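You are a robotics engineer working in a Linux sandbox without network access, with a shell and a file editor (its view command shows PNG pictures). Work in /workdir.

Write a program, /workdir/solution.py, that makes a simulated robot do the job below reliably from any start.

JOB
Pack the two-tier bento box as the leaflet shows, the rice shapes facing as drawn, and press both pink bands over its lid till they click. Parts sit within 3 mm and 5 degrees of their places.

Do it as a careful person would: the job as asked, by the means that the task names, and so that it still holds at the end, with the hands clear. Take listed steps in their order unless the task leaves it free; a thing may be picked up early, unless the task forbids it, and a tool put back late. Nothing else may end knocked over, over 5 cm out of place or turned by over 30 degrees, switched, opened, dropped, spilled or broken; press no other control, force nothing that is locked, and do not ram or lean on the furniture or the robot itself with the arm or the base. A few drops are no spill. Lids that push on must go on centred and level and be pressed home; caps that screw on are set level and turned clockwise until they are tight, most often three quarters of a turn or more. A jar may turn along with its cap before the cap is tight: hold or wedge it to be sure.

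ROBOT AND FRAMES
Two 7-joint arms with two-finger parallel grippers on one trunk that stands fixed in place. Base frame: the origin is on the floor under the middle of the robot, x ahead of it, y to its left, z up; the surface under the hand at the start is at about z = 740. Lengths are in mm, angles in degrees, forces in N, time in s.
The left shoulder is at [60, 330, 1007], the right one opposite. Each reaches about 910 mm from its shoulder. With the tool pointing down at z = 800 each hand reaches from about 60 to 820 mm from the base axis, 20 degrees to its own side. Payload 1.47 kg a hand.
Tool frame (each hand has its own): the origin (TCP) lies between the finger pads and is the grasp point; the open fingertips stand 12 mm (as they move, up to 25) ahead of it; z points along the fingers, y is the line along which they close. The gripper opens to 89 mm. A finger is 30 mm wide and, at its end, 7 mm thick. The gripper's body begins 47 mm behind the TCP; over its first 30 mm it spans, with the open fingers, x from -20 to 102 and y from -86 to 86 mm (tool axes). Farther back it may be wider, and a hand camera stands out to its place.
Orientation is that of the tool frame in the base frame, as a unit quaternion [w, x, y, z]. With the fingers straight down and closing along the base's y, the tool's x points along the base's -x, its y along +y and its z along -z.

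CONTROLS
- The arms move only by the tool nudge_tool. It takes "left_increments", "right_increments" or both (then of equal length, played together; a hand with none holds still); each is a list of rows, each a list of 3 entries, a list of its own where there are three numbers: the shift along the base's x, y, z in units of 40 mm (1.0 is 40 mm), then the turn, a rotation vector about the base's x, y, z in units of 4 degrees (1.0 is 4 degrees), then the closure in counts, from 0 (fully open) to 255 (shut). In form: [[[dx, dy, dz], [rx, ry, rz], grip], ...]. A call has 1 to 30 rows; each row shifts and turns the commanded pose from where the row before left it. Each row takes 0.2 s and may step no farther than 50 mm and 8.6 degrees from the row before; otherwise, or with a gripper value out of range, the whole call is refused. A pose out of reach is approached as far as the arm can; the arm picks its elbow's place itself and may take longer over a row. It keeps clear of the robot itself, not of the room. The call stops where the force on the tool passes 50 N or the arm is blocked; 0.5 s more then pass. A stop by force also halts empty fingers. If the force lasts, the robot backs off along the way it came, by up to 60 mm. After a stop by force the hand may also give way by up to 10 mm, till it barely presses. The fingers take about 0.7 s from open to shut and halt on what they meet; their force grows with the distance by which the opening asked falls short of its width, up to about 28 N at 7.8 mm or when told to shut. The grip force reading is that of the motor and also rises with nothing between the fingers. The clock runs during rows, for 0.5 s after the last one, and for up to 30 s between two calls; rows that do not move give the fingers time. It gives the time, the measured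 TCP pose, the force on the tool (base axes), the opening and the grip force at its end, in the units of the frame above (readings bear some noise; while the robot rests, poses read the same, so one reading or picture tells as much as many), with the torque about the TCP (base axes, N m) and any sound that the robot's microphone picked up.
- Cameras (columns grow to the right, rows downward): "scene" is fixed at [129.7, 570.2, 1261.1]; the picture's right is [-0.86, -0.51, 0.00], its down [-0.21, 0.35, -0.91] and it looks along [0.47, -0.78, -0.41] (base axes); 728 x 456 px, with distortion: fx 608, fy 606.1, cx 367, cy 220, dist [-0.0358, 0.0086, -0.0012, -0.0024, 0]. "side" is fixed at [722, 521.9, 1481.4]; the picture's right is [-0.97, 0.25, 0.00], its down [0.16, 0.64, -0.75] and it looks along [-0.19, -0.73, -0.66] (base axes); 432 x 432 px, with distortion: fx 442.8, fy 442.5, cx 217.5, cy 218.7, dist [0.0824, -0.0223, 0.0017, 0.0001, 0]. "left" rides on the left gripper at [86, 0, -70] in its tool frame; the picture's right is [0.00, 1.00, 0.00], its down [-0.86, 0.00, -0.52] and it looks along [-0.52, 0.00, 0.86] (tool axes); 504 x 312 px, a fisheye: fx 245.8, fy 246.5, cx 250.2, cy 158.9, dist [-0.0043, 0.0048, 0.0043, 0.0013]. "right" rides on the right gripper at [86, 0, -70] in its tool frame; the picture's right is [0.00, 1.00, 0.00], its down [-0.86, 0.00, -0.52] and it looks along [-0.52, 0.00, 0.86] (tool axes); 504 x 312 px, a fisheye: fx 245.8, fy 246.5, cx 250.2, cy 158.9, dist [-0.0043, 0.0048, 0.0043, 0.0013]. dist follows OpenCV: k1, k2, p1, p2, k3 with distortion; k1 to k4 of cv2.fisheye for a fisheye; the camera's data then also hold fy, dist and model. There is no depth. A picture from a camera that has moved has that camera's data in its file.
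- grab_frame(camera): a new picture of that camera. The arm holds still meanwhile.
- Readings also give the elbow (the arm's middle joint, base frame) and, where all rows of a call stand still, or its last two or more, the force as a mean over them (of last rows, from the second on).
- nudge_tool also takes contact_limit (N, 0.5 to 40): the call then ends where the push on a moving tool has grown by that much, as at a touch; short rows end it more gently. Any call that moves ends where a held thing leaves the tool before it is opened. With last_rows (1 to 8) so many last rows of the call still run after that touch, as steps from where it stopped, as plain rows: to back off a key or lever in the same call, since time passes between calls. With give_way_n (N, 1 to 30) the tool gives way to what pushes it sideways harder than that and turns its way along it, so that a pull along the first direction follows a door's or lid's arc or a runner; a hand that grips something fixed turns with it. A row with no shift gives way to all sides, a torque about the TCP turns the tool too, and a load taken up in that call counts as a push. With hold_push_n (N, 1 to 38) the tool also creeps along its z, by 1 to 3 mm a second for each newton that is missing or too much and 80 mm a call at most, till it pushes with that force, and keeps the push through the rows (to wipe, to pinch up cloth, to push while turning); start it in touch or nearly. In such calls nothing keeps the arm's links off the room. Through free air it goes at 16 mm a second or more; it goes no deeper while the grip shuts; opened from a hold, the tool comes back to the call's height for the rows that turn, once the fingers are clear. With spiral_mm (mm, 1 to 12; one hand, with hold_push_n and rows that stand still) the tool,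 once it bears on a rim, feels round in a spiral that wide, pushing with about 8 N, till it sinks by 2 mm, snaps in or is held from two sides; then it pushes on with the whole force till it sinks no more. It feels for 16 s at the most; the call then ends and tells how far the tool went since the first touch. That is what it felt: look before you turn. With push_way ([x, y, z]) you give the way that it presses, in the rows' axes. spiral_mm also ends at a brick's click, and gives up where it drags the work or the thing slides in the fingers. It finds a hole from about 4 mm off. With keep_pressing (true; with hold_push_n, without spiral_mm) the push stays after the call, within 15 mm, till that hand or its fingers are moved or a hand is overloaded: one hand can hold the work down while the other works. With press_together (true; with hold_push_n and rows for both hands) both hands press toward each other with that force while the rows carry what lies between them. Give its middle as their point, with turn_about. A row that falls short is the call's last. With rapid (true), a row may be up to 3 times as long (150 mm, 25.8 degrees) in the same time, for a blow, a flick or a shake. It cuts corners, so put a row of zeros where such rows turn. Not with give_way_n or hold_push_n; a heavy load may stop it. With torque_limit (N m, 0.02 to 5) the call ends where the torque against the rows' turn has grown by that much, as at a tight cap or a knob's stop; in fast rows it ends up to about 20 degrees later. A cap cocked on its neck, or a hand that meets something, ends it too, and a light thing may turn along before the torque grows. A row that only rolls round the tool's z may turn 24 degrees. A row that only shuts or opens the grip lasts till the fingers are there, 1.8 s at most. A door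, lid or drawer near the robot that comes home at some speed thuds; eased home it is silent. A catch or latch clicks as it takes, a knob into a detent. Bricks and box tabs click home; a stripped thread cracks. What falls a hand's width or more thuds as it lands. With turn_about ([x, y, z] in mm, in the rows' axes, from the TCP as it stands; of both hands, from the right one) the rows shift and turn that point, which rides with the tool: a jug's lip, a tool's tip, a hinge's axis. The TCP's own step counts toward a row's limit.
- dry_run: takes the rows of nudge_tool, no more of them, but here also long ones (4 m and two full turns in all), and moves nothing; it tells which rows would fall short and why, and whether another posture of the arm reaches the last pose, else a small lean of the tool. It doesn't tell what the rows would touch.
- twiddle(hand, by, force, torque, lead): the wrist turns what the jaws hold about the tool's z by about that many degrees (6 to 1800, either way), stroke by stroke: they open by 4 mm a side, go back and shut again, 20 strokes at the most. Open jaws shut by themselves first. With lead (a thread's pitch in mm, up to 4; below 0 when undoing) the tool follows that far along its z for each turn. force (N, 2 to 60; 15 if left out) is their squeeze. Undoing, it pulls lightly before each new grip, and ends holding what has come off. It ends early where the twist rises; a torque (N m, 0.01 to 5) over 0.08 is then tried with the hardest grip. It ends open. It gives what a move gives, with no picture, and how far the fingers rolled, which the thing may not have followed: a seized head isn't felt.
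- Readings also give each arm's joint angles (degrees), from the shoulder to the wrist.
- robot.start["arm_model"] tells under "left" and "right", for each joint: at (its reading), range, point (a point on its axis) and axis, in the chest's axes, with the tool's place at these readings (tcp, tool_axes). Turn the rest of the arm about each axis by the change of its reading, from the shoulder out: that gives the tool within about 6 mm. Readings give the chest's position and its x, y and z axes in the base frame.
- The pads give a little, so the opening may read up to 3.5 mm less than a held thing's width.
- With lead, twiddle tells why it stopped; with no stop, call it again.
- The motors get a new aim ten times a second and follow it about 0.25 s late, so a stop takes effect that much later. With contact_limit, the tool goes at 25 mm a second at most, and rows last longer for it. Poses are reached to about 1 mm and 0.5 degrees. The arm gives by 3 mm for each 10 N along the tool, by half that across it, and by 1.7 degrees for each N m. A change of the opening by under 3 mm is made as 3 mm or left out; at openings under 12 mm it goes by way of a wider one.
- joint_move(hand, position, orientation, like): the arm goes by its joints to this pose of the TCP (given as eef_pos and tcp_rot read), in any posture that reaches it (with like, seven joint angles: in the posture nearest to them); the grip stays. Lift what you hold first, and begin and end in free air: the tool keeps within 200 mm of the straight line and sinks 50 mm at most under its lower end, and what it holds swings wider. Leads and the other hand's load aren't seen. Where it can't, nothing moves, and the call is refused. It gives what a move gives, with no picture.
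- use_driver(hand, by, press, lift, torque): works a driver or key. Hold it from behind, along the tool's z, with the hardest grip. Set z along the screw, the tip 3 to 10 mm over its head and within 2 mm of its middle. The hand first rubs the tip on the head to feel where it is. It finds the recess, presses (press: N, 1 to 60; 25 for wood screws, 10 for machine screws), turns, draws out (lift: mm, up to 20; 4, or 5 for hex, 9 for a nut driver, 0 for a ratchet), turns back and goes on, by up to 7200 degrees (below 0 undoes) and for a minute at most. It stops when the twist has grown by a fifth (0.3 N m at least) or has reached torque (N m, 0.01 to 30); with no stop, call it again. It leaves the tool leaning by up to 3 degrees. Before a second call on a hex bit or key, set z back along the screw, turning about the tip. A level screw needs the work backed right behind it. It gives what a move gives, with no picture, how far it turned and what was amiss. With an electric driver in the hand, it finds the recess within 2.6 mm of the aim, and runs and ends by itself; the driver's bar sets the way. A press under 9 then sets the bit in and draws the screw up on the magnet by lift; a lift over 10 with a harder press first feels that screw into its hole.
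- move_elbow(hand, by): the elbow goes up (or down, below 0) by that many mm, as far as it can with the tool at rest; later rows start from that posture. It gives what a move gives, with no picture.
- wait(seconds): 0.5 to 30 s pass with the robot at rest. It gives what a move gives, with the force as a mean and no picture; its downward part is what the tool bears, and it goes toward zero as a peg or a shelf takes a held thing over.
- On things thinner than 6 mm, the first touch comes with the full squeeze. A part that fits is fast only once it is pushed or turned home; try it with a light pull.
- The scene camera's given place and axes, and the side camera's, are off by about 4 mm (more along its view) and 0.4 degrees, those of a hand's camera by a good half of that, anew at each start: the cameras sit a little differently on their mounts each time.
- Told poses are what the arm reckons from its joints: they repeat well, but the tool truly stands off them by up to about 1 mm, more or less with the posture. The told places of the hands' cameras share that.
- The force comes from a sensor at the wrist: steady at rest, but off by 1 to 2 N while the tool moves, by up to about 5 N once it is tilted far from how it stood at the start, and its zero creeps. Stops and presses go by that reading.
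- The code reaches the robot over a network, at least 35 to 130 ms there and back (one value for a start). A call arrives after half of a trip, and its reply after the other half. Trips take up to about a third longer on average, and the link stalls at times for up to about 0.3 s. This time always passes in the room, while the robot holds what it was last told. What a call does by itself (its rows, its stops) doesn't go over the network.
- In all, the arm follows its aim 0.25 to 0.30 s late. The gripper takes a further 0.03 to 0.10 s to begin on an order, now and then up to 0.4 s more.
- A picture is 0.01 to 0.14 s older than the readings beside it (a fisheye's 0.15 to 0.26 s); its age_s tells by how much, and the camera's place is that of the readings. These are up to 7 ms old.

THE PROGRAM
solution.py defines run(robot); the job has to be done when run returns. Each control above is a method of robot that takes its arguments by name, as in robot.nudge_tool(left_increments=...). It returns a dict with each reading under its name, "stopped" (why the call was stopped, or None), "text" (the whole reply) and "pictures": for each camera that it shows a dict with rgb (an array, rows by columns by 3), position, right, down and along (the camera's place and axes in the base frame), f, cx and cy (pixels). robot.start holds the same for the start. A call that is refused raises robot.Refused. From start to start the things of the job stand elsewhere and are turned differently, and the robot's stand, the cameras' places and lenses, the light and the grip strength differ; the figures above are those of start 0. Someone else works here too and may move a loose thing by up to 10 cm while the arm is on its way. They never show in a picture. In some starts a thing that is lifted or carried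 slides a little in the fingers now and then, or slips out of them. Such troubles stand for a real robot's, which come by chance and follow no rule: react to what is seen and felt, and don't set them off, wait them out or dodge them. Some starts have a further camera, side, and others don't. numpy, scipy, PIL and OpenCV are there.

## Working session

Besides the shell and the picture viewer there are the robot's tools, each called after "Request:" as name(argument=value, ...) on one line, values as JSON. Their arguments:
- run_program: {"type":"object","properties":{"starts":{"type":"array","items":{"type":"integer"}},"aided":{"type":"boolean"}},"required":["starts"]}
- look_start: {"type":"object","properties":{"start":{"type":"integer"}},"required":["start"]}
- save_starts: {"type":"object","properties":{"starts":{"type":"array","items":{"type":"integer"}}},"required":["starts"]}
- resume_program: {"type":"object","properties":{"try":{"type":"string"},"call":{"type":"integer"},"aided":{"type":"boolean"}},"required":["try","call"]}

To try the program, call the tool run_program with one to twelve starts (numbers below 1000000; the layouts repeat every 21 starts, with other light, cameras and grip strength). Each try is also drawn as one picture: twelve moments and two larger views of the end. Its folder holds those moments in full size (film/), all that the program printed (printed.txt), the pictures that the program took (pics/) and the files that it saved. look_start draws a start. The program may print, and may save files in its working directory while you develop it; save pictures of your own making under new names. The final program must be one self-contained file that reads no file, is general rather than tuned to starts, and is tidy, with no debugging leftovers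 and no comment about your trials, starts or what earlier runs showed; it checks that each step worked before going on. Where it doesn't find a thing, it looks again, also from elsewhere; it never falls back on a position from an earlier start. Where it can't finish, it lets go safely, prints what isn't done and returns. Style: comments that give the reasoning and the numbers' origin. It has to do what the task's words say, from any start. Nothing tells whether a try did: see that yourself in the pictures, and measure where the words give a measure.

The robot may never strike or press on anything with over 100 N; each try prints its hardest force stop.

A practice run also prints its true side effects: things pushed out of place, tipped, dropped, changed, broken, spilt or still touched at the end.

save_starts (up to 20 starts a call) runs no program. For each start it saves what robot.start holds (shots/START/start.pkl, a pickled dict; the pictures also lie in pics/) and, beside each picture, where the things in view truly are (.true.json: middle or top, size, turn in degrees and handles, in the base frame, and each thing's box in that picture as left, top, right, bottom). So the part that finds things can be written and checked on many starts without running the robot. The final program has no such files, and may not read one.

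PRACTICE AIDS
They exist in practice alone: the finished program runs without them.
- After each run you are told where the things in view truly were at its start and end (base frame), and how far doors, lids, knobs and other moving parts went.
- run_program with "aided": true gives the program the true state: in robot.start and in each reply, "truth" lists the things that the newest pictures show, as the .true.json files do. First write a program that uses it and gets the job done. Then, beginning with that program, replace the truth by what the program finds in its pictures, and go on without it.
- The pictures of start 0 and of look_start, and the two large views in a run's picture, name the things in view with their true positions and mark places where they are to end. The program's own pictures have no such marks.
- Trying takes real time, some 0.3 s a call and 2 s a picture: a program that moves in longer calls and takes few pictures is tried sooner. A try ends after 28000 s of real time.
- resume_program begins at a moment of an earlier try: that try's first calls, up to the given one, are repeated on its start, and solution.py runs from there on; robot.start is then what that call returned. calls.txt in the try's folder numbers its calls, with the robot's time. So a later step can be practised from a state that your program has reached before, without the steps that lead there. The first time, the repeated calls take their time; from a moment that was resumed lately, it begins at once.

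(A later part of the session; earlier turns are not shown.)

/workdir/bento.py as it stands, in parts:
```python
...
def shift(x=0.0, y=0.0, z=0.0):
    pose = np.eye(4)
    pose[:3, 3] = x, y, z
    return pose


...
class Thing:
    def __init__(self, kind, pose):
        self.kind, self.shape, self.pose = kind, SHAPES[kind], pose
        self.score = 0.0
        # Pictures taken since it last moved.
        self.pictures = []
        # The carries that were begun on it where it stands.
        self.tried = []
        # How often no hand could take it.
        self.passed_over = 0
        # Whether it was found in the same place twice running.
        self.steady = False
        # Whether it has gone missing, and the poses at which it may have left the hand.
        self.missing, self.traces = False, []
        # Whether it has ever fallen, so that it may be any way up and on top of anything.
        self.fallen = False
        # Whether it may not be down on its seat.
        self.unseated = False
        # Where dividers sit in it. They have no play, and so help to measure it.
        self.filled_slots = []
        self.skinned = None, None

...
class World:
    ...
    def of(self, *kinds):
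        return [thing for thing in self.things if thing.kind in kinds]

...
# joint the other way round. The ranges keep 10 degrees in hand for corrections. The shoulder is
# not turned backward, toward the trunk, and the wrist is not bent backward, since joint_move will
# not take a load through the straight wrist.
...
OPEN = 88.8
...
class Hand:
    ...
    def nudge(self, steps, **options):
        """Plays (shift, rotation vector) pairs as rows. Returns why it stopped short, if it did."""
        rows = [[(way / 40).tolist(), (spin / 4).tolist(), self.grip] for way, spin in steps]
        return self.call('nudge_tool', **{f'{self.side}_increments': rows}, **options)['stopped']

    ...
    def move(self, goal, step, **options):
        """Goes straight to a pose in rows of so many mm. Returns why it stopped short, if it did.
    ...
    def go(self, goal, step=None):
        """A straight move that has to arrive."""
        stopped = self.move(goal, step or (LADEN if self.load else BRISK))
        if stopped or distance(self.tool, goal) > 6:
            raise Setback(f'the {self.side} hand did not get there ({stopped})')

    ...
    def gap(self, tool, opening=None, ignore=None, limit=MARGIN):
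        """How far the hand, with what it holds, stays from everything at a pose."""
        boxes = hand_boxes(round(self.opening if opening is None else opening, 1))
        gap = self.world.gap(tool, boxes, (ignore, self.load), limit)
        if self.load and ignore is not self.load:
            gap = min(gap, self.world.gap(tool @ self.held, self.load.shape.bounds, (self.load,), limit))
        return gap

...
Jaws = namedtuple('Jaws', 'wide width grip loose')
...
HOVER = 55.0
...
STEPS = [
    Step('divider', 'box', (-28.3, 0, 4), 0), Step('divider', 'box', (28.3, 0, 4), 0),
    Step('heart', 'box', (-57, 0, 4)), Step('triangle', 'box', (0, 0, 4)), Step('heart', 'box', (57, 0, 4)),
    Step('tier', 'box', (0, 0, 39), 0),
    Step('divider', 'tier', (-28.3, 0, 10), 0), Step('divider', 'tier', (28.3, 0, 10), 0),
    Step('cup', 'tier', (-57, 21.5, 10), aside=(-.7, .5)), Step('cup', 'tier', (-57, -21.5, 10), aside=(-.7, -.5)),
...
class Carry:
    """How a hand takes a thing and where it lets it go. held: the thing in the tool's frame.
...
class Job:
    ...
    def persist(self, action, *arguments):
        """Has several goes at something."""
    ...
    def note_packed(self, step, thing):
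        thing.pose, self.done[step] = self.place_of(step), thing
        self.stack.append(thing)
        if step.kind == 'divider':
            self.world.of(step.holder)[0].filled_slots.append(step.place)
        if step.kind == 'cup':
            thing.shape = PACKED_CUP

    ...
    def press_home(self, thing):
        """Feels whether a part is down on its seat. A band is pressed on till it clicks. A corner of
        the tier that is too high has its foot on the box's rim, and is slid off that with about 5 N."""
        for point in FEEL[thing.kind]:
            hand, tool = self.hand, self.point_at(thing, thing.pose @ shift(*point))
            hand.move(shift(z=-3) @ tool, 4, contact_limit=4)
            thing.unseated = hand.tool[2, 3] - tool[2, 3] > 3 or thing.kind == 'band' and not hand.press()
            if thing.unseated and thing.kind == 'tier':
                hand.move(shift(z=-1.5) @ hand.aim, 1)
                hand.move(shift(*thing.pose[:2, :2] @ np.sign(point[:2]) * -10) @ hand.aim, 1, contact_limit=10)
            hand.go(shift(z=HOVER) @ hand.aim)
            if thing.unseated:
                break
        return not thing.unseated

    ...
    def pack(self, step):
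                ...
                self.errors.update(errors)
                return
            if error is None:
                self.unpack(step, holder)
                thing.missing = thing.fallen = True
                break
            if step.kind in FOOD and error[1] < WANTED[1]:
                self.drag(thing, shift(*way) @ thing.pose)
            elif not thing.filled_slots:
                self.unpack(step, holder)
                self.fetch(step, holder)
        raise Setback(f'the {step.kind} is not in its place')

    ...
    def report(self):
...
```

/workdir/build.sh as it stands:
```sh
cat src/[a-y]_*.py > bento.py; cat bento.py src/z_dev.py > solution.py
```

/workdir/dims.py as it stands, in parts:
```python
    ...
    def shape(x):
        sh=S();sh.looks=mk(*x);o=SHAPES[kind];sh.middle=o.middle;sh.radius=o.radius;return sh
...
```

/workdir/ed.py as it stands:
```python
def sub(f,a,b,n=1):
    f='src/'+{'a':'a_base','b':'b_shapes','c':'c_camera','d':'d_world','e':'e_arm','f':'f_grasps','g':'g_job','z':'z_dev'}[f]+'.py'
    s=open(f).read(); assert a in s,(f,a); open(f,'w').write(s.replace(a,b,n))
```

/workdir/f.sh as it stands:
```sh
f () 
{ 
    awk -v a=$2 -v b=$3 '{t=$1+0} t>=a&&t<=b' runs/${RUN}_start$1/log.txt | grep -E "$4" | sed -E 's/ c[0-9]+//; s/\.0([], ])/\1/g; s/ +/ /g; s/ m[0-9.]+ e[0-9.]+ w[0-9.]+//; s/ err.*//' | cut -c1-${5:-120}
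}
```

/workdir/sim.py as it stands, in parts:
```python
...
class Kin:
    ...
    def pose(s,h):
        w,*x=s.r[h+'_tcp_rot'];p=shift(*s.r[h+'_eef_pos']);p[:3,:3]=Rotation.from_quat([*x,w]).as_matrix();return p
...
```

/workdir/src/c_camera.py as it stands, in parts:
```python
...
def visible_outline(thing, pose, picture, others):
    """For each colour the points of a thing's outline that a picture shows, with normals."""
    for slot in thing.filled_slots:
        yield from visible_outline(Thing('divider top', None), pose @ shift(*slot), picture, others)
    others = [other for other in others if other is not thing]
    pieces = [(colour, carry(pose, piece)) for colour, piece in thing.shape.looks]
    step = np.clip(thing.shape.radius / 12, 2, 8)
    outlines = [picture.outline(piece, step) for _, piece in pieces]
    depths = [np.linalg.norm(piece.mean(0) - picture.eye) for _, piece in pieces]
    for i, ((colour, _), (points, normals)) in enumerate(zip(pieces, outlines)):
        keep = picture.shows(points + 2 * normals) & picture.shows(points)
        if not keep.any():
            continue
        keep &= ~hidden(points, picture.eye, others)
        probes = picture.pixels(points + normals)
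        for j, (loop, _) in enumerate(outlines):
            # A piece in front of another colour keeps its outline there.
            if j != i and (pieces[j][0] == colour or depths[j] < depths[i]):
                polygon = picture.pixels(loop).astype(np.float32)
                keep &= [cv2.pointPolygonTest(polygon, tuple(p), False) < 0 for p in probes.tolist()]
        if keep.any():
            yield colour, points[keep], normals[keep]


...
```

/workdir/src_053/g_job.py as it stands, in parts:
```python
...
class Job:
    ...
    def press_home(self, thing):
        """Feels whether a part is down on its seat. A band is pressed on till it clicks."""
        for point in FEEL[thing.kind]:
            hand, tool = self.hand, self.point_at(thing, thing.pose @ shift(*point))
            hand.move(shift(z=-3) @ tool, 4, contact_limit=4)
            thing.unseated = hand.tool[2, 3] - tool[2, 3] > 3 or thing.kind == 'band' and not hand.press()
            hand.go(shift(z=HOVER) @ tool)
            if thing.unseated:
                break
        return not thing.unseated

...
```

```bash
cd /workdir && cat > p34.py <<'E'
from ed import sub
sub('b','''        # Where dividers sit in it. They have no play, and so help to measure it.
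        self.filled_slots = []
''','''        # What has been packed into it, by steps.
        self.contents = {}
''')
sub('c','''    for slot in thing.filled_slots:
        yield from visible_outline(Thing('divider top', None), pose @ shift(*slot), picture, others)
''','''    # Dividers have no play in their slots, and so help to measure their holder.
    for slot in (step.place for step in thing.contents if step.kind == 'divider'):
        yield from visible_outline(Thing('divider top', None), pose @ shift(*slot), picture, others)
''')
sub('e','''            gap = min(gap, self.world.gap(tool @ self.held, self.load.shape.bounds, (self.load,), limit))
''','''            carried = self.load, *self.load.contents.values()
            gap = min(gap, self.world.gap(tool @ self.held, self.load.shape.bounds, carried, limit))
''')
sub('g','''        if step.kind == 'divider':
            self.world.of(step.holder)[0].filled_slots.append(step.place)
''','''        self.world.of(step.holder)[0].contents[step] = thing
''')
sub('g','''        if step.kind == 'divider':
            holder.filled_slots.remove(step.place)
''','''        del holder.contents[step]
''')
sub('g','''            elif not thing.filled_slots:
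''','''            else:
''')
sub('g','''A band is pressed on till it clicks. A corner of
        the tier that is too high has its foot on the box's rim, and is slid off that with about 5 N."""''','''A band is pressed on till it clicks."""''')
sub('g','''            if thing.unseated and thing.kind == 'tier':
                hand.move(shift(z=-1.5) @ hand.aim, 1)
                hand.move(shift(*thing.pose[:2, :2] @ np.sign(point[:2]) * -10) @ hand.aim, 1, contact_limit=10)
            hand.go(shift(z=HOVER) @ hand.aim)
''','''            hand.go(shift(z=HOVER) @ tool)
''')
E
python p34.py && sh build.sh && sed -i 's/tr.filled_slots=\[.*\]/tr.contents={STEPS[6]:0,STEPS[7]:0}/' bic.py; grep -n filled_slots *.py | cut -c1-80 | grep -v "^p"; grep -E "== lid" runs/053_start65/log.txt | head -1;  grep -E "RESULT pot" runs/053_start65/log.txt | head -2 | cut -c1-50
cat > b3.py <<'E'
def body(j):
    j.plan=Carry(j.hand,j.done[STEPS[10]],Jaws(OPEN,0,0,0))
    j.done[TIER].unseated=True
    for s in STEPS[10:]: j.persist(j.pack,s)
    j.persist(j.finish);j.report()
E
```

```text
bento_old.py:228:        self.filled_slots = []
bento_old.py:494:    for slot in thing.filled_slots:
bento_old.py:2074:            self.world.of(step.holder)[0].filled_slots.append(
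bento_old.py:2083:            holder.filled_slots.remove(step.place)
t30.py:13:        if kind!='lid': h.filled_slots=[(28.3*np.sign(carry(inverse(h.
t30.py:16:        p=R.pic(n);row=[' load ' in L[i+1],len(h.filled_slots)+3*(kind
1809s c1333 p236 == lid (0, 0, 45)
1399s c995 p152   RESULT pot [1.2 0. ] 0.7,-1.0,0.
```

```bash
cd /workdir && python mkres.py 053_65 236 16 b3.py
```

```text
(no output)
```

Request:
resume_program(try="053_start65", call=1333, aided=true)

```text
start 65: the program ran to its end; ended at 2409 s after 436 calls; force stops 0; side effects: none; picture: runs/055_start65/film.png
truly, at the start (base frame, mm): bento box middle [669.0, -218.0, 763.0], turned -88.0 degrees; upper bento tier middle [766.0, 21.0, 766.0], turned 104.0 degrees; bento lid middle [800.0, -225.0, 760.0], turned -92.0 degrees; green divider middle [621.0, 39.0, 764.0], turned -84.0 degrees; green divider middle [625.0, -1.0, 764.0], turned -84.0 degrees; green divider middle [629.0, -41.0, 764.0], turned -84.0 degrees; green divider middle [633.0, -81.0, 764.0], turned -84.0 degrees; heart onigiri middle [538.0, -438.0, 762.0], turned 136.0 degrees; heart onigiri middle [574.0, -527.0, 762.0], turned 35.0 degrees; triangle onigiri middle [826.0, -516.0, 762.0], turned 81.0 degrees; orange food cup middle [547.0, -114.0, 750.0], turned -12.0 degrees; omelette roll middle [609.0, -421.0, 762.0], turned -57.0 degrees; orange food cup middle [654.0, -525.0, 759.0], turned -17.0 degrees; omelette roll middle [690.0, -423.0, 762.0], turned -5.0 degrees; cherry tomato middle [405.0, -381.0, 752.0], turned 85.0 degrees; meatball middle [837.0, -343.0, 753.0], turned -27.0 degrees
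truly, at the end (base frame, mm): bento box middle [341.0, -37.0, 762.0], turned -91.0 degrees; upper bento tier middle [341.0, -37.0, 804.0], turned 89.0 degrees; bento lid middle [341.0, -37.0, 843.0], turned 89.0 degrees; green divider middle [343.0, -8.0, 805.0], turned -91.0 degrees; green divider middle [341.0, -64.0, 805.0], turned 89.0 degrees; orange food cup middle [366.0, 20.0, 799.0], turned -164.0 degrees; omelette roll middle [364.0, -37.0, 802.0], turned -44.0 degrees; orange food cup middle [323.0, 20.0, 799.0], turned -126.0 degrees; omelette roll middle [319.0, -36.0, 802.0], turned 9.0 degrees; cherry tomato middle [321.0, 20.0, 805.0], turned 129.0 degrees; meatball middle [363.0, 20.0, 806.0], turned 68.0 degrees; fish cake middle [318.0, -93.0, 799.0], turned 77.0 degrees; sauce pot middle [360.0, -95.0, 803.0], turned -119.0 degrees; pink band middle [342.0, 19.0, 798.0], turned -92.0 degrees; pink band middle [340.0, -93.0, 798.0], turned -91.0 degrees; triangle ring middle [529.0, 369.0, 758.0], turned -99.0 degrees
Packed, but perhaps not within 3 mm and 5 degrees: divider, divider, heart, triangle, heart, divider, divider.
end 2409s calls 436 pics 68 real 468
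```

```bash
cd /workdir && RUN=055; . ./f.sh; f 65 0 3000 "FEEL|SETB|take|locate|RESULT (m|t|c|r|f|p)|DRAG|MOVED|point m" 150 | head -50; grep "p97 " runs/053_start55/log.txt | head -2 | cut -c1-50;  grep -E "take.*24.8" runs/053_start55/log.txt runs/053_start44/log.txt| cut -c1-100
```

```text
1813s p1 RESULT tier [0. 0.] 0,0,0 y0 t0 true [-4. -0.] y181 t2 z779.0
1822s p1 FEEL tier False | true [339, -35, 808] y90 t2
1829s p3 locate tier 338.8,-36.2,779 y-90.2 t0 m0.13 | true [339, -35, 808] y90 t2
1829s p3 take right 339.1,48.8,839.6 y-0.2 t0 [22 4 0 14]
1834s p4 SETBACK the tier has moved
1867s p11 locate tier 338.7,-36.2,779 y-90.1 t0 m0.06 | true [339, -35, 808] y90 t2
1867s p11 take right 338.9,48.8,839.6 y179.9 t0 [22 4 0 14]
1898s p14 RESULT tier [0. 0.] 0,-0,0 y-0 t0 true [-1. 1.] y180 t0 z779.0
1912s p14 FEEL tier True | true [341, -37, 804] y89 t0
1930s p17 RESULT meatball [4.4 0. ] 2.2,3.8,0 y-0 t0 mo0.27 true [2.1 3.3] y-14 t73 z787.0
1930s p17 RESULT cup [3.5 0. ] 0.7,3.4,0 y0 t0 true [0.5 2.2] y-253 t0 z789.0
1930s p17 DRAG meatball
1934s p17 point meatball 0 367.3,17,837.8 y-112.8 t0.0
1946s p18 RESULT meatball [1.3 0. ] 1.3,-0.3,0 y-0 t0 mo0.26 true [ 1.3 -1.5] y-20 t96 z788.0
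1960s p20 RESULT cup [2.6 0. ] 0.8,2.4,0 y0 t0 true [1.5 2.4] y-253 t0 z789.0
1960s p20 DRAG meatball
1965s p20 point meatball 18.4 362.9,17.7,835 y-135 t0.0
1990s p23 RESULT meatball [2.1 0. ] 0.9,-1.9,0 y0 t0 mo0.27 true [ 0.3 -2.6] y-19 t97 z788.0
1990s p23 RESULT cup [0.8 0. ] 0.5,0.5,0 y0 t0 true [0.7 0.7] y-253 t0 z789.0
1990s p23 DRAG meatball
1994s p23 point meatball 18.9 361.6,19.2,835 y135.5 t0.0
2004s p24 RESULT meatball [1. 0.] -0.3,-1,0 y-0 t0 mo0.27 true [-0.7 -1.6] y-20 t98 z788.0
2012s p25 RESULT cup [1.8 0. ] 0.1,1.7,0 y0 t0 true [-0.4 1.6] y-253 t0 z789.0
2015s p26 RESULT tomato [0.8 0. ] 0.5,-0.6,-0 y-0 t0 mo0.25 true [ 1.2 -0.7] y40 t0 z793.0
2034s p28 RESULT cup [2. 0.] 0.3,2,0 y-0 t0 true [0.3 1.5] y-215 t0 z789.0
2051s p31 RESULT roll [2.6 0. ] 2.4,-1,0 y0 t0 true [ 2.6 -0.4] y-132 t0 z789.0
2051s p31 DRAG roll
2082s p34 RESULT roll [3.1 0. ] 3,-0.8,0 y0 t0 true [ 2.6 -0.4] y-132 t0 z789.0
2082s p34 DRAG roll
2095s p35 RESULT roll [0.3 0. ] -0,0.3,0 y0 t0 true [-0.5 0.5] y-132 t0 z789.0
2113s p38 RESULT roll [3.5 0. ] 2.9,-1.8,0 y-0 t0 true [ 2.5 -2.5] y-80 t0 z789.0
2113s p38 DRAG roll
2141s p41 RESULT roll [2.7 0. ] 2.4,-1.4,-0 y0 t0 true [ 1.4 -2.5] y-80 t0 z789.0
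2141s p41 DRAG roll
2156s p42 RESULT roll [1.2 0. ] 0.8,-0.9,0 y0 t0 true [ 0.4 -1.5] y-80 t0 z789.0
2171s p47 stack MOVED 340.3,-36.2,779 y-91 t0 | true [341, -37, 804] y89 t0
2171s p47 RESULT fish cake [0.6 0. ] -0.2,-0.5,-0 y0 t0 true [ 0.4 -1. ] y-12 t0 z789.0
2176s p48 RESULT tier [0. 0.] -0,-0,0 y0 t0 true [-1. 1.] y180 t0 z779.0
2193s p48 FEEL tier True | true [341, -37, 804] y89 t0
2211s p51 RESULT pot [2.3 0. ] 1.5,-1.8,-0 y0 t0 true [ 0.6 -1.9] y-208 t0 z789.0
2211s p51 DRAG pot
2224s p52 RESULT pot [1.1 0. ] 0.5,-1,0 y-0 t0 true [ 0.5 -0.7] y-208 t0 z789.0
2240s p54 locate lid 800.7,-224.3,740 y87.9 t0 m0.53 | true [800, -225, 760] y-92 t0
2240s p54 take right 794.7,-224.1,787.2 y177.9 t15 [66 48 0 58]
2297s p59 locate band 499.3,-201.9,740 y106.2 t0 m0.71 | true [499, -202, 790] y-74 t0
2297s p59 take right 499.3,-201.9,860 y-163.8 t0 [40 22 0 28]
2352s p64 locate band 509.5,-297,740 y61.9 t0 m0.64 | true [509, -296, 790] y-118 t0
2352s p64 take right 509.5,-297,860 y151.9 t0 [40 22 0 28]
952s c664 p97   stack  339.9,-38.2,779.0 y-90.4 t0
952s c664 p97   load 24.3 5.0 | true [325.0, 18.0,
runs/053_start55/log.txt:927s c644 p95  take right 401.7,-238.7,781.5 y89.8 t0.0 [38.  24.4 21.6 24.
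runs/053_start44/log.txt:1104s c750 p111  take right 380.5,-256.7,781.5 y135.1 t0.0 [38.  24.4 21.6 
```

```bash
cd /workdir && RUN=055; . ./f.sh; f 65 2040 2160 "point|nudge|stack" 170; sed -n 1,2000p runs/055_start65/calls.txt | awk '$2>2050 && $2<2096' | tr '\n' ';' | sed 's/nudge_tool/n/g; s/joint_move/J/g'
```

```text
2045s p30 stack 341.1,-36.9,779 y-91.1 t0 | true [341, -37, 804] y89 t0
2051s p31 stack 341,-36.2,779 y-91.1 t0 | true [341, -37, 804] y89 t0
2054s p31 point roll 0 361.5,-39,836.6 y-91.1 t0.0
2057s p31 .. nudge_tool stopped in row 5 (right hand): touch [([361.5, -38.9, 839], [-0.5, 0.1, -0.2])]
2065s p32 stack 340.9,-36.5,779 y-91 t0 | true [341, -37, 804] y89 t0
2073s p33 stack 341.2,-36.8,779 y-91.1 t0 | true [341, -37, 804] y89 t0
2082s p34 stack 340.7,-36.7,779 y-91 t0 | true [341, -37, 804] y89 t0
2084s p34 point roll 0 361.4,-40.1,836.6 y-1 t0.0
2087s p34 .. nudge_tool stopped in row 5 (right hand): touch [([360.9, -39.7, 838.2], [-0.8, -0.2, 0.7])]
2095s p35 stack 340.4,-36.5,779 y-91.3 t0 | true [341, -37, 804] y89 t0
2097s p36 stack 340.4,-36.6,779 y-91.2 t0 | true [341, -37, 804] y89 t0
2106s p37 stack 341.1,-37,779 y-91.3 t0 | true [341, -37, 804] y89 t0
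2113s p38 stack 341.1,-36.4,779 y-91.1 t0 | true [341, -37, 804] y89 t0
2117s p38 point roll 0 317.7,-38.9,836.6 y-91.1 t0.0
2120s p38 .. nudge_tool stopped in row 5 (right hand): touch [([317.8, -38.6, 839.2], [-0.7, 0.1, -0.2])]
2128s p39 stack 340.6,-36.2,779 y-91.1 t0 | true [341, -37, 804] y89 t0
2137s p40 stack 341,-37.1,779 y-91.2 t0 | true [341, -37, 804] y89 t0
2141s p41 stack 341.2,-36.1,779 y-91 t0 | true [341, -37, 804] y89 t0
2145s p41 point roll 0 318.3,-38.1,836.6 y-91 t0.0
2148s p41 .. nudge_tool stopped in row 5 (right hand): touch [([318.7, -37.6, 838.6], [-0.2, 0.1, 0.2])]
2156s p42 stack 340.4,-36.3,779 y-91 t0 | true [341, -37, 804] y89 t0
1506 2050.1 s J;1507 2051.1 s wait;1508 2051.2 s grab_frame;1509 2052.8 s n;1510 2054.2 s J;1511 2055.2 s n;1512 2056.9 s n;1513 2058.1 s n;1514 2059.5 s n;1515 2060.7 s n;1516 2062.1 s n;1517 2063.9 s J;1518 2065.0 s wait;1519 2065.1 s grab_frame;1520 2066.3 s J;1521 2068.9 s J;1522 2071.5 s J;1523 2072.6 s wait;1524 2072.6 s grab_frame;1525 2073.9 s J;1526 2077.2 s J;1527 2080.4 s J;1528 2081.5 s wait;1529 2081.6 s grab_frame;1530 2083.1 s n;1531 2084.4 s J;1532 2085.4 s n;1533 2087.2 s n;1534 2088.6 s n;1535 2090.0 s n;1536 2091.2 s n;1537 2092.6 s n;1538 2093.9 s J;1539 2094.9 s wait;1540 2095.0 s grab_frame;
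```

```bash
cd /workdir && cat > p35.py <<'E'
from ed import sub
sub('g','''        hand.move(tool, 2, contact_limit=4)
        rolls''','''        # After a stop the hand gives way till it barely presses.
        if hand.move(tool, 2, contact_limit=4):
            hand.move(shift(z=-1) @ hand.aim, 1)
        rolls''')
E
python p35.py && sh build.sh
```

```text
(no output)
```

Request:
run_program(starts=[86,69,76,77,78,74,55,66,67,68], aided=true)

```text
start 86: the program ran to its end; ended at 1863 s after 1360 calls; force stops 0; side effects: none; picture: runs/056_start86/film.png
truly, at the start (base frame, mm): bento box middle [669.0, -218.0, 763.0], turned -88.0 degrees; upper bento tier middle [766.0, 22.0, 766.0], turned 104.0 degrees; bento lid middle [800.0, -225.0, 760.0], turned -92.0 degrees; green divider middle [621.0, 39.0, 764.0], turned -84.0 degrees; green divider middle [625.0, -1.0, 764.0], turned -84.0 degrees; green divider middle [629.0, -41.0, 764.0], turned -84.0 degrees; green divider middle [633.0, -80.0, 764.0], turned -84.0 degrees; heart onigiri middle [538.0, -438.0, 762.0], turned 136.0 degrees; heart onigiri middle [574.0, -527.0, 762.0], turned 35.0 degrees; triangle onigiri middle [826.0, -516.0, 762.0], turned 81.0 degrees; orange food cup middle [547.0, -114.0, 750.0], turned -12.0 degrees; omelette roll middle [610.0, -421.0, 762.0], turned -57.0 degrees; orange food cup middle [654.0, -524.0, 759.0], turned -17.0 degrees; omelette roll middle [691.0, -422.0, 762.0], turned -5.0 degrees; cherry tomato middle [405.0, -381.0, 752.0], turned 85.0 degrees; meatball middle [837.0, -342.0, 753.0], turned -27.0 degrees
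truly, at the end (base frame, mm): bento box middle [343.0, -34.0, 762.0], turned -92.0 degrees; upper bento tier middle [343.0, -33.0, 804.0], turned 88.0 degrees; bento lid middle [800.0, -224.0, 760.0], turned -92.0 degrees; green divider middle [344.0, -5.0, 805.0], turned -92.0 degrees; green divider middle [344.0, -5.0, 760.0], turned 88.0 degrees; green divider middle [341.0, -62.0, 760.0], turned 88.0 degrees; green divider middle [342.0, -62.0, 805.0], turned 88.0 degrees; heart onigiri middle [345.0, 23.0, 757.0], turned -92.0 degrees; heart onigiri middle [340.0, -92.0, 757.0], turned -92.0 degrees; triangle onigiri middle [348.0, -34.0, 757.0], turned -92.0 degrees; orange food cup middle [366.0, 22.0, 799.0], turned -164.0 degrees; omelette roll middle [364.0, -35.0, 802.0], turned -44.0 degrees; orange food cup middle [324.0, 25.0, 799.0], turned -125.0 degrees; omelette roll middle [322.0, -33.0, 802.0], turned -10.0 degrees; cherry tomato middle [324.0, 24.0, 805.0], turned 8.0 degrees; meatball middle [366.0, 23.0, 806.0], turned 82.0 degrees
Giving up: the box is not to be seen.
Not packed: lid, band, band.
end 1862s calls 1360 pics 210 real 1744

start 69: the program ran to its end; ended at 1832 s after 1235 calls; force stops 0; side effects: none; picture: runs/056_start69/film.png
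truly, at the start (base frame, mm): bento box middle [667.0, -130.0, 763.0], turned -92.0 degrees; upper bento tier middle [771.0, 99.0, 766.0], turned -105.0 degrees; bento lid middle [800.0, -125.0, 760.0], turned -92.0 degrees; green divider middle [579.0, 146.0, 764.0], turned -60.0 degrees; green divider middle [599.0, 111.0, 764.0], turned -60.0 degrees; green divider middle [619.0, 77.0, 764.0], turned -60.0 degrees; green divider middle [640.0, 42.0, 764.0], turned -60.0 degrees; heart onigiri middle [732.0, -265.0, 762.0], turned 75.0 degrees; heart onigiri middle [501.0, -36.0, 753.0], turned -156.0 degrees; triangle onigiri middle [385.0, -340.0, 753.0], turned 18.0 degrees; orange food cup middle [455.0, -381.0, 750.0], turned -47.0 degrees; omelette roll middle [687.0, -415.0, 762.0], turned 96.0 degrees; orange food cup middle [621.0, -263.0, 759.0], turned -133.0 degrees; omelette roll middle [577.0, -389.0, 762.0], turned -60.0 degrees; cherry tomato middle [592.0, -468.0, 752.0], turned 47.0 degrees; meatball middle [884.0, -387.0, 752.0], turned -175.0 degrees
truly, at the end (base frame, mm): bento box middle [340.0, -37.0, 762.0], turned -91.0 degrees; upper bento tier middle [340.0, -37.0, 804.0], turned -91.0 degrees; bento lid middle [340.0, -37.0, 843.0], turned -91.0 degrees; green divider middle [340.0, -9.0, 805.0], turned -91.0 degrees; green divider middle [340.0, -9.0, 760.0], turned -91.0 degrees; green divider middle [339.0, -66.0, 760.0], turned -91.0 degrees; green divider middle [339.0, -66.0, 805.0], turned -91.0 degrees; heart onigiri middle [338.0, -95.0, 757.0], turned -90.0 degrees; heart onigiri middle [340.0, 20.0, 757.0], turned -91.0 degrees; triangle onigiri middle [338.0, -34.0, 757.0], turned 29.0 degrees; orange food cup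 middle [320.0, 22.0, 799.0], turned -143.0 degrees; omelette roll middle [318.0, -37.0, 802.0], turned 110.0 degrees; orange food cup middle [363.0, 20.0, 799.0], turned 17.0 degrees; omelette roll middle [361.0, -38.0, 802.0], turned -14.0 degrees; cherry tomato middle [319.0, 21.0, 806.0], turned -164.0 degrees; meatball middle [363.0, 19.0, 805.0], turned -117.0 degrees
Packed, and both bands clicked. No part measures over 2.0 mm or 1.1 degrees off.
end 1832s calls 1235 pics 171 real 1751

start 76: the program ran to its end; ended at 1458 s after 1024 calls; force stops 0; side effects: none; picture: runs/056_start76/film.png
truly, at the start (base frame, mm): bento box middle [670.0, -125.0, 763.0], turned -90.0 degrees; upper bento tier middle [740.0, 123.0, 766.0], turned -52.0 degrees; bento lid middle [800.0, -125.0, 760.0], turned -92.0 degrees; green divider middle [530.0, 161.0, 764.0], turned -61.0 degrees; green divider middle [549.0, 126.0, 764.0], turned -61.0 degrees; green divider middle [568.0, 91.0, 764.0], turned -61.0 degrees; green divider middle [587.0, 56.0, 764.0], turned -61.0 degrees; heart onigiri middle [439.0, -199.0, 753.0], turned -86.0 degrees; heart onigiri middle [559.0, -343.0, 762.0], turned -176.0 degrees; triangle onigiri middle [644.0, -410.0, 762.0], turned 35.0 degrees; orange food cup middle [457.0, -389.0, 750.0], turned -73.0 degrees; omelette roll middle [435.0, -327.0, 753.0], turned -177.0 degrees; orange food cup middle [762.0, -405.0, 759.0], turned -14.0 degrees; omelette roll middle [644.0, -286.0, 762.0], turned -107.0 degrees; cherry tomato middle [871.0, -389.0, 752.0], turned -22.0 degrees; meatball middle [801.0, -227.0, 753.0], turned -173.0 degrees
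truly, at the end (base frame, mm): bento box middle [340.0, -37.0, 762.0], turned -91.0 degrees; upper bento tier middle [340.0, -37.0, 804.0], turned -91.0 degrees; bento lid middle [340.0, -36.0, 843.0], turned -90.0 degrees; green divider middle [341.0, -65.0, 805.0], turned -91.0 degrees; green divider middle [341.0, -8.0, 805.0], turned -91.0 degrees; green divider middle [340.0, -9.0, 760.0], turned -91.0 degrees; green divider middle [340.0, -66.0, 760.0], turned -91.0 degrees; heart onigiri middle [341.0, 19.0, 757.0], turned -91.0 degrees; heart onigiri middle [339.0, -94.0, 757.0], turned -90.0 degrees; triangle onigiri middle [344.0, -38.0, 757.0], turned -91.0 degrees; orange food cup middle [363.0, 21.0, 799.0], turned 168.0 degrees; omelette roll middle [362.0, -37.0, 802.0], turned 152.0 degrees; orange food cup middle [320.0, 21.0, 799.0], turned -149.0 degrees; omelette roll middle [318.0, -36.0, 802.0], turned -152.0 degrees; cherry tomato middle [319.0, 21.0, 805.0], turned -127.0 degrees; meatball middle [363.0, 19.0, 806.0], turned -24.0 degrees
Packed, but perhaps not within 3 mm and 5 degrees: band.
end 1458s calls 1024 pics 140 real 1313

start 77: the program ran to its end; ended at 1464 s after 1057 calls; force stops 0; side effects: none; picture: runs/056_start77/film.png
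truly, at the start (base frame, mm): bento box middle [674.0, -228.0, 763.0], turned -90.0 degrees; upper bento tier middle [766.0, 6.0, 766.0], turned 100.0 degrees; bento lid middle [798.0, -209.0, 760.0], turned -89.0 degrees; green divider middle [556.0, 33.0, 764.0], turned -54.0 degrees; green divider middle [580.0, 1.0, 764.0], turned -54.0 degrees; green divider middle [604.0, -32.0, 764.0], turned -54.0 degrees; green divider middle [627.0, -64.0, 764.0], turned -54.0 degrees; heart onigiri middle [414.0, -328.0, 753.0], turned 126.0 degrees; heart onigiri middle [484.0, -492.0, 756.0], turned -128.0 degrees; triangle onigiri middle [535.0, -414.0, 762.0], turned 65.0 degrees; orange food cup middle [629.0, -389.0, 759.0], turned -90.0 degrees; omelette roll middle [655.0, -469.0, 762.0], turned 42.0 degrees; orange food cup middle [720.0, -351.0, 756.0], turned 125.0 degrees; omelette roll middle [718.0, -497.0, 762.0], turned 87.0 degrees; cherry tomato middle [837.0, -542.0, 752.0], turned -150.0 degrees; meatball middle [728.0, -570.0, 752.0], turned 50.0 degrees
truly, at the end (base frame, mm): bento box middle [340.0, -35.0, 762.0], turned -91.0 degrees; upper bento tier middle [340.0, -34.0, 804.0], turned 89.0 degrees; bento lid middle [340.0, -34.0, 843.0], turned 89.0 degrees; green divider middle [341.0, -6.0, 760.0], turned -91.0 degrees; green divider middle [340.0, -63.0, 760.0], turned -91.0 degrees; green divider middle [341.0, -6.0, 805.0], turned -91.0 degrees; green divider middle [340.0, -63.0, 805.0], turned -91.0 degrees; heart onigiri middle [340.0, 22.0, 757.0], turned -91.0 degrees; heart onigiri middle [339.0, -92.0, 757.0], turned -91.0 degrees; triangle onigiri middle [338.0, -39.0, 757.0], turned 148.0 degrees; orange food cup middle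 [363.0, 22.0, 799.0], turned 135.0 degrees; omelette roll middle [362.0, -35.0, 802.0], turned 55.0 degrees; orange food cup middle [320.0, 24.0, 799.0], turned -103.0 degrees; omelette roll middle [319.0, -34.0, 802.0], turned 130.0 degrees; cherry tomato middle [320.0, 23.0, 805.0], turned 151.0 degrees; meatball middle [362.0, 22.0, 805.0], turned 33.0 degrees
Packed, and both bands clicked. No part measures over 1.6 mm or 1.5 degrees off.
end 1464s calls 1057 pics 145 real 1304

start 78: the program ran to its end; ended at 1381 s after 869 calls; force stops 0; side effects: none; picture: runs/056_start78/film.png
truly, at the start (base frame, mm): bento box middle [672.0, -156.0, 763.0], turned -94.0 degrees; upper bento tier middle [476.0, 41.0, 766.0], turned -61.0 degrees; bento lid middle [798.0, -147.0, 760.0], turned -91.0 degrees; green divider middle [649.0, 144.0, 764.0], turned -79.0 degrees; green divider middle [657.0, 105.0, 764.0], turned -79.0 degrees; green divider middle [664.0, 66.0, 764.0], turned -79.0 degrees; green divider middle [672.0, 27.0, 764.0], turned -79.0 degrees; heart onigiri middle [581.0, -299.0, 759.0], turned 9.0 degrees; heart onigiri middle [531.0, -504.0, 758.0], turned -3.0 degrees; triangle onigiri middle [437.0, -133.0, 753.0], turned 55.0 degrees; orange food cup middle [475.0, -300.0, 750.0], turned 74.0 degrees; omelette roll middle [399.0, -247.0, 753.0], turned -16.0 degrees; orange food cup middle [682.0, -321.0, 759.0], turned -26.0 degrees; omelette roll middle [722.0, -413.0, 762.0], turned 106.0 degrees; cherry tomato middle [639.0, -516.0, 752.0], turned -33.0 degrees; meatball middle [851.0, -491.0, 753.0], turned 61.0 degrees
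truly, at the end (base frame, mm): bento box middle [300.0, -50.0, 762.0], turned -90.0 degrees; upper bento tier middle [300.0, -50.0, 804.0], turned -90.0 degrees; bento lid middle [798.0, -147.0, 760.0], turned -91.0 degrees; green divider middle [300.0, -79.0, 805.0], turned -90.0 degrees; green divider middle [300.0, -21.0, 805.0], turned -90.0 degrees; green divider middle [299.0, -79.0, 760.0], turned -90.0 degrees; green divider middle [300.0, -22.0, 760.0], turned -90.0 degrees; heart onigiri middle [301.0, 7.0, 757.0], turned -91.0 degrees; heart onigiri middle [299.0, -108.0, 757.0], turned -91.0 degrees; triangle onigiri middle [298.0, -54.0, 757.0], turned 150.0 degrees; orange food cup middle [321.0, 7.0, 799.0], turned -153.0 degrees; omelette roll middle [399.0, -247.0, 753.0], turned -16.0 degrees; orange food cup middle [278.0, 7.0, 799.0], turned 138.0 degrees; omelette roll middle [722.0, -413.0, 762.0], turned 106.0 degrees; cherry tomato middle [639.0, -516.0, 752.0], turned -33.0 degrees; meatball middle [380.0, -351.0, 753.0], turned 4.0 degrees
Giving up: the fingertips have no room on the meatball.
Not packed: meatball, tomato, roll, roll, fish cake, pot, lid, band, band.
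end 1381s calls 869 pics 141 real 1953

start 74: the program ran to its end; ended at 1711 s after 1210 calls; force stops 0; side effects: none; picture: runs/056_start74/film.png
truly, at the start (base frame, mm): bento box middle [670.0, -175.0, 763.0], turned -90.0 degrees; upper bento tier middle [676.0, 81.0, 766.0], turned -78.0 degrees; bento lid middle [800.0, -175.0, 760.0], turned -92.0 degrees; green divider middle [495.0, 47.0, 764.0], turned -99.0 degrees; green divider middle [489.0, 8.0, 764.0], turned -99.0 degrees; green divider middle [483.0, -32.0, 764.0], turned -99.0 degrees; green divider middle [477.0, -72.0, 764.0], turned -99.0 degrees; heart onigiri middle [476.0, -277.0, 753.0], turned 56.0 degrees; heart onigiri middle [544.0, -435.0, 762.0], turned 84.0 degrees; triangle onigiri middle [357.0, -317.0, 753.0], turned 28.0 degrees; orange food cup middle [652.0, -314.0, 759.0], turned 131.0 degrees; omelette roll middle [678.0, -522.0, 753.0], turned -64.0 degrees; orange food cup middle [566.0, -347.0, 759.0], turned -102.0 degrees; omelette roll middle [385.0, -468.0, 753.0], turned -33.0 degrees; cherry tomato middle [591.0, -537.0, 752.0], turned -105.0 degrees; meatball middle [553.0, -261.0, 752.0], turned -85.0 degrees
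truly, at the end (base frame, mm): bento box middle [317.0, -49.0, 762.0], turned -92.0 degrees; upper bento tier middle [317.0, -49.0, 804.0], turned -92.0 degrees; bento lid middle [317.0, -49.0, 843.0], turned 88.0 degrees; green divider middle [317.0, -78.0, 805.0], turned -92.0 degrees; green divider middle [318.0, -21.0, 805.0], turned -92.0 degrees; green divider middle [317.0, -77.0, 760.0], turned -92.0 degrees; green divider middle [318.0, -20.0, 760.0], turned -92.0 degrees; heart onigiri middle [319.0, 8.0, 757.0], turned -92.0 degrees; heart onigiri middle [316.0, -106.0, 757.0], turned -92.0 degrees; triangle onigiri middle [317.0, -45.0, 757.0], turned 28.0 degrees; orange food cup middle [298.0, 8.0, 799.0], turned -82.0 degrees; omelette roll middle [295.0, -49.0, 802.0], turned -104.0 degrees; orange food cup middle [340.0, 6.0, 799.0], turned 120.0 degrees; omelette roll middle [338.0, -50.0, 802.0], turned -126.0 degrees; cherry tomato middle [296.0, 9.0, 805.0], turned -123.0 degrees; meatball middle [340.0, 6.0, 805.0], turned -9.0 degrees
Packed, and both bands clicked. No part measures over 2.1 mm or 0.5 degrees off.
end 1711s calls 1210 pics 178 real 1539

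start 55: the program ran to its end; ended at 1626 s after 1121 calls; force stops 0; side effects: none; picture: runs/056_start55/film.png
truly, at the start (base frame, mm): bento box middle [670.0, -125.0, 763.0], turned -90.0 degrees; upper bento tier middle [740.0, 123.0, 766.0], turned -52.0 degrees; bento lid middle [800.0, -125.0, 760.0], turned -92.0 degrees; green divider middle [530.0, 161.0, 764.0], turned -61.0 degrees; green divider middle [549.0, 126.0, 764.0], turned -61.0 degrees; green divider middle [568.0, 91.0, 764.0], turned -61.0 degrees; green divider middle [587.0, 56.0, 764.0], turned -61.0 degrees; heart onigiri middle [439.0, -198.0, 753.0], turned -86.0 degrees; heart onigiri middle [559.0, -343.0, 762.0], turned -176.0 degrees; triangle onigiri middle [644.0, -409.0, 762.0], turned 35.0 degrees; orange food cup middle [458.0, -389.0, 750.0], turned -73.0 degrees; omelette roll middle [435.0, -327.0, 753.0], turned -177.0 degrees; orange food cup middle [762.0, -405.0, 759.0], turned -14.0 degrees; omelette roll middle [644.0, -286.0, 762.0], turned -107.0 degrees; cherry tomato middle [871.0, -389.0, 752.0], turned -22.0 degrees; meatball middle [801.0, -227.0, 753.0], turned -173.0 degrees
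truly, at the end (base frame, mm): bento box middle [341.0, -38.0, 762.0], turned -91.0 degrees; upper bento tier middle [342.0, -38.0, 804.0], turned -91.0 degrees; bento lid middle [342.0, -38.0, 843.0], turned -91.0 degrees; green divider middle [342.0, -67.0, 805.0], turned -91.0 degrees; green divider middle [343.0, -9.0, 805.0], turned -91.0 degrees; green divider middle [341.0, -9.0, 760.0], turned -91.0 degrees; green divider middle [341.0, -66.0, 760.0], turned -91.0 degrees; heart onigiri middle [342.0, 20.0, 757.0], turned -91.0 degrees; heart onigiri middle [340.0, -94.0, 757.0], turned -91.0 degrees; triangle onigiri middle [345.0, -38.0, 757.0], turned -90.0 degrees; orange food cup middle [365.0, 18.0, 799.0], turned 166.0 degrees; omelette roll middle [363.0, -38.0, 802.0], turned -164.0 degrees; orange food cup middle [321.0, 19.0, 799.0], turned -135.0 degrees; omelette roll middle [319.0, -38.0, 802.0], turned -151.0 degrees; cherry tomato middle [322.0, 19.0, 805.0], turned -128.0 degrees; meatball middle [368.0, 17.0, 806.0], turned 5.0 degrees
Packed, and both bands clicked. No part measures over 2.0 mm or 0.8 degrees off.
end 1626s calls 1121 pics 157 real 1496

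start 66: the program ran to its end; ended at 1429 s after 1024 calls; force stops 0; side effects: none; picture: runs/056_start66/film.png
truly, at the start (base frame, mm): bento box middle [676.0, -136.0, 763.0], turned -87.0 degrees; upper bento tier middle [781.0, 110.0, 766.0], turned 76.0 degrees; bento lid middle [801.0, -113.0, 760.0], turned -91.0 degrees; green divider middle [638.0, 138.0, 764.0], turned -93.0 degrees; green divider middle [636.0, 98.0, 764.0], turned -93.0 degrees; green divider middle [634.0, 58.0, 764.0], turned -93.0 degrees; green divider middle [631.0, 18.0, 764.0], turned -93.0 degrees; heart onigiri middle [540.0, 45.0, 753.0], turned 98.0 degrees; heart onigiri middle [541.0, -456.0, 757.0], turned 68.0 degrees; triangle onigiri middle [726.0, -407.0, 762.0], turned -73.0 degrees; orange food cup middle [821.0, -276.0, 759.0], turned 4.0 degrees; omelette roll middle [904.0, -427.0, 753.0], turned -92.0 degrees; orange food cup middle [456.0, -238.0, 750.0], turned -133.0 degrees; omelette roll middle [639.0, -435.0, 762.0], turned 21.0 degrees; cherry tomato middle [458.0, -423.0, 752.0], turned -133.0 degrees; meatball middle [389.0, -328.0, 752.0], turned 121.0 degrees
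truly, at the end (base frame, mm): bento box middle [337.0, -36.0, 762.0], turned -91.0 degrees; upper bento tier middle [337.0, -36.0, 804.0], turned 89.0 degrees; bento lid middle [336.0, -37.0, 843.0], turned -91.0 degrees; green divider middle [336.0, -65.0, 805.0], turned -91.0 degrees; green divider middle [338.0, -8.0, 805.0], turned -91.0 degrees; green divider middle [337.0, -64.0, 760.0], turned -91.0 degrees; green divider middle [338.0, -8.0, 760.0], turned -91.0 degrees; heart onigiri middle [338.0, 21.0, 757.0], turned -91.0 degrees; heart onigiri middle [336.0, -93.0, 757.0], turned -91.0 degrees; triangle onigiri middle [336.0, -33.0, 757.0], turned 29.0 degrees; orange food cup middle [315.0, 22.0, 799.0], turned -146.0 degrees; omelette roll middle [315.0, -36.0, 802.0], turned -36.0 degrees; orange food cup middle [359.0, 20.0, 799.0], turned 2.0 degrees; omelette roll middle [358.0, -37.0, 802.0], turned 109.0 degrees; cherry tomato middle [317.0, 21.0, 805.0], turned -136.0 degrees; meatball middle [360.0, 20.0, 805.0], turned 150.0 degrees
Packed, and both bands clicked. No part measures over 1.5 mm or 1.2 degrees off.
end 1429s calls 1024 pics 138 real 1311

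start 67: the program ran to its end; ended at 1207 s after 670 calls; force stops 0; side effects: none; picture: runs/056_start67/film.png
truly, at the start (base frame, mm): bento box middle [670.0, -125.0, 763.0], turned -90.0 degrees; upper bento tier middle [733.0, 113.0, 766.0], turned -91.0 degrees; bento lid middle [792.0, -111.0, 760.0], turned -91.0 degrees; green divider middle [565.0, 169.0, 764.0], turned -67.0 degrees; green divider middle [581.0, 132.0, 764.0], turned -67.0 degrees; green divider middle [597.0, 96.0, 764.0], turned -67.0 degrees; green divider middle [613.0, 59.0, 764.0], turned -67.0 degrees; heart onigiri middle [800.0, -251.0, 760.0], turned 27.0 degrees; heart onigiri middle [551.0, -350.0, 762.0], turned -94.0 degrees; triangle onigiri middle [812.0, -343.0, 762.0], turned 8.0 degrees; orange food cup middle [556.0, -218.0, 750.0], turned 173.0 degrees; omelette roll middle [433.0, -355.0, 753.0], turned -23.0 degrees; orange food cup middle [711.0, -289.0, 759.0], turned -90.0 degrees; omelette roll middle [697.0, -411.0, 762.0], turned -19.0 degrees; cherry tomato middle [624.0, -358.0, 761.0], turned -173.0 degrees; meatball middle [422.0, -205.0, 752.0], turned 44.0 degrees
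truly, at the end (base frame, mm): bento box middle [340.0, -36.0, 762.0], turned -90.0 degrees; upper bento tier middle [340.0, -36.0, 804.0], turned -90.0 degrees; bento lid middle [792.0, -111.0, 760.0], turned -91.0 degrees; green divider middle [340.0, -64.0, 805.0], turned -90.0 degrees; green divider middle [341.0, -7.0, 805.0], turned -90.0 degrees; green divider middle [340.0, -7.0, 760.0], turned -90.0 degrees; green divider middle [340.0, -64.0, 760.0], turned -90.0 degrees; heart onigiri middle [340.0, -93.0, 757.0], turned -90.0 degrees; heart onigiri middle [340.0, 21.0, 757.0], turned -90.0 degrees; triangle onigiri middle [345.0, -35.0, 757.0], turned -91.0 degrees; orange food cup middle [365.0, 21.0, 799.0], turned -82.0 degrees; omelette roll middle [433.0, -355.0, 753.0], turned -23.0 degrees; orange food cup middle [320.0, 20.0, 799.0], turned 113.0 degrees; omelette roll middle [697.0, -411.0, 762.0], turned -19.0 degrees; cherry tomato middle [624.0, -358.0, 761.0], turned -173.0 degrees; meatball middle [322.0, 21.0, 806.0], turned 116.0 degrees
Giving up: the fingertips have no room on the meatball.
Not packed: meatball, tomato, roll, roll, fish cake, pot, lid, band, band.
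end 1207s calls 670 pics 109 real 2270

start 68: the program ran to its end; ended at 2012 s after 1368 calls; force stops 0; side effects: none; picture: runs/056_start68/film.png
truly, at the start (base frame, mm): bento box middle [675.0, -132.0, 763.0], turned -90.0 degrees; upper bento tier middle [717.0, 110.0, 766.0], turned -86.0 degrees; bento lid middle [804.0, -152.0, 760.0], turned -91.0 degrees; green divider middle [544.0, 123.0, 764.0], turned -83.0 degrees; green divider middle [549.0, 84.0, 764.0], turned -83.0 degrees; green divider middle [553.0, 44.0, 764.0], turned -83.0 degrees; green divider middle [558.0, 4.0, 764.0], turned -83.0 degrees; heart onigiri middle [756.0, -293.0, 762.0], turned 136.0 degrees; heart onigiri middle [852.0, -403.0, 758.0], turned 10.0 degrees; triangle onigiri middle [546.0, -320.0, 762.0], turned -131.0 degrees; orange food cup middle [412.0, -429.0, 750.0], turned -124.0 degrees; omelette roll middle [557.0, -436.0, 762.0], turned -178.0 degrees; orange food cup middle [716.0, -434.0, 759.0], turned -144.0 degrees; omelette roll middle [631.0, -448.0, 759.0], turned -172.0 degrees; cherry tomato middle [793.0, -409.0, 761.0], turned -48.0 degrees; meatball middle [368.0, -280.0, 752.0], turned -90.0 degrees
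truly, at the end (base frame, mm): bento box middle [312.0, -58.0, 762.0], turned -86.0 degrees; upper bento tier middle [312.0, -58.0, 804.0], turned -85.0 degrees; bento lid middle [312.0, -57.0, 843.0], turned -85.0 degrees; green divider middle [314.0, -86.0, 805.0], turned -85.0 degrees; green divider middle [309.0, -29.0, 805.0], turned -85.0 degrees; green divider middle [314.0, -86.0, 760.0], turned -85.0 degrees; green divider middle [310.0, -29.0, 760.0], turned -86.0 degrees; heart onigiri middle [309.0, -1.0, 757.0], turned -86.0 degrees; heart onigiri middle [316.0, -114.0, 757.0], turned -86.0 degrees; triangle onigiri middle [317.0, -56.0, 757.0], turned -85.0 degrees; orange food cup middle [326.0, 2.0, 799.0], turned 174.0 degrees; omelette roll middle [333.0, -55.0, 802.0], turned -172.0 degrees; orange food cup middle [288.0, -3.0, 799.0], turned 112.0 degrees; omelette roll middle [290.0, -60.0, 802.0], turned -148.0 degrees; cherry tomato middle [285.0, -3.0, 805.0], turned -167.0 degrees; meatball middle [327.0, 1.0, 805.0], turned 21.0 degrees
Packed, and both bands clicked. No part measures over 2.7 mm or 1.1 degrees off.
end 2012s calls 1368 pics 191 real 1812
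```

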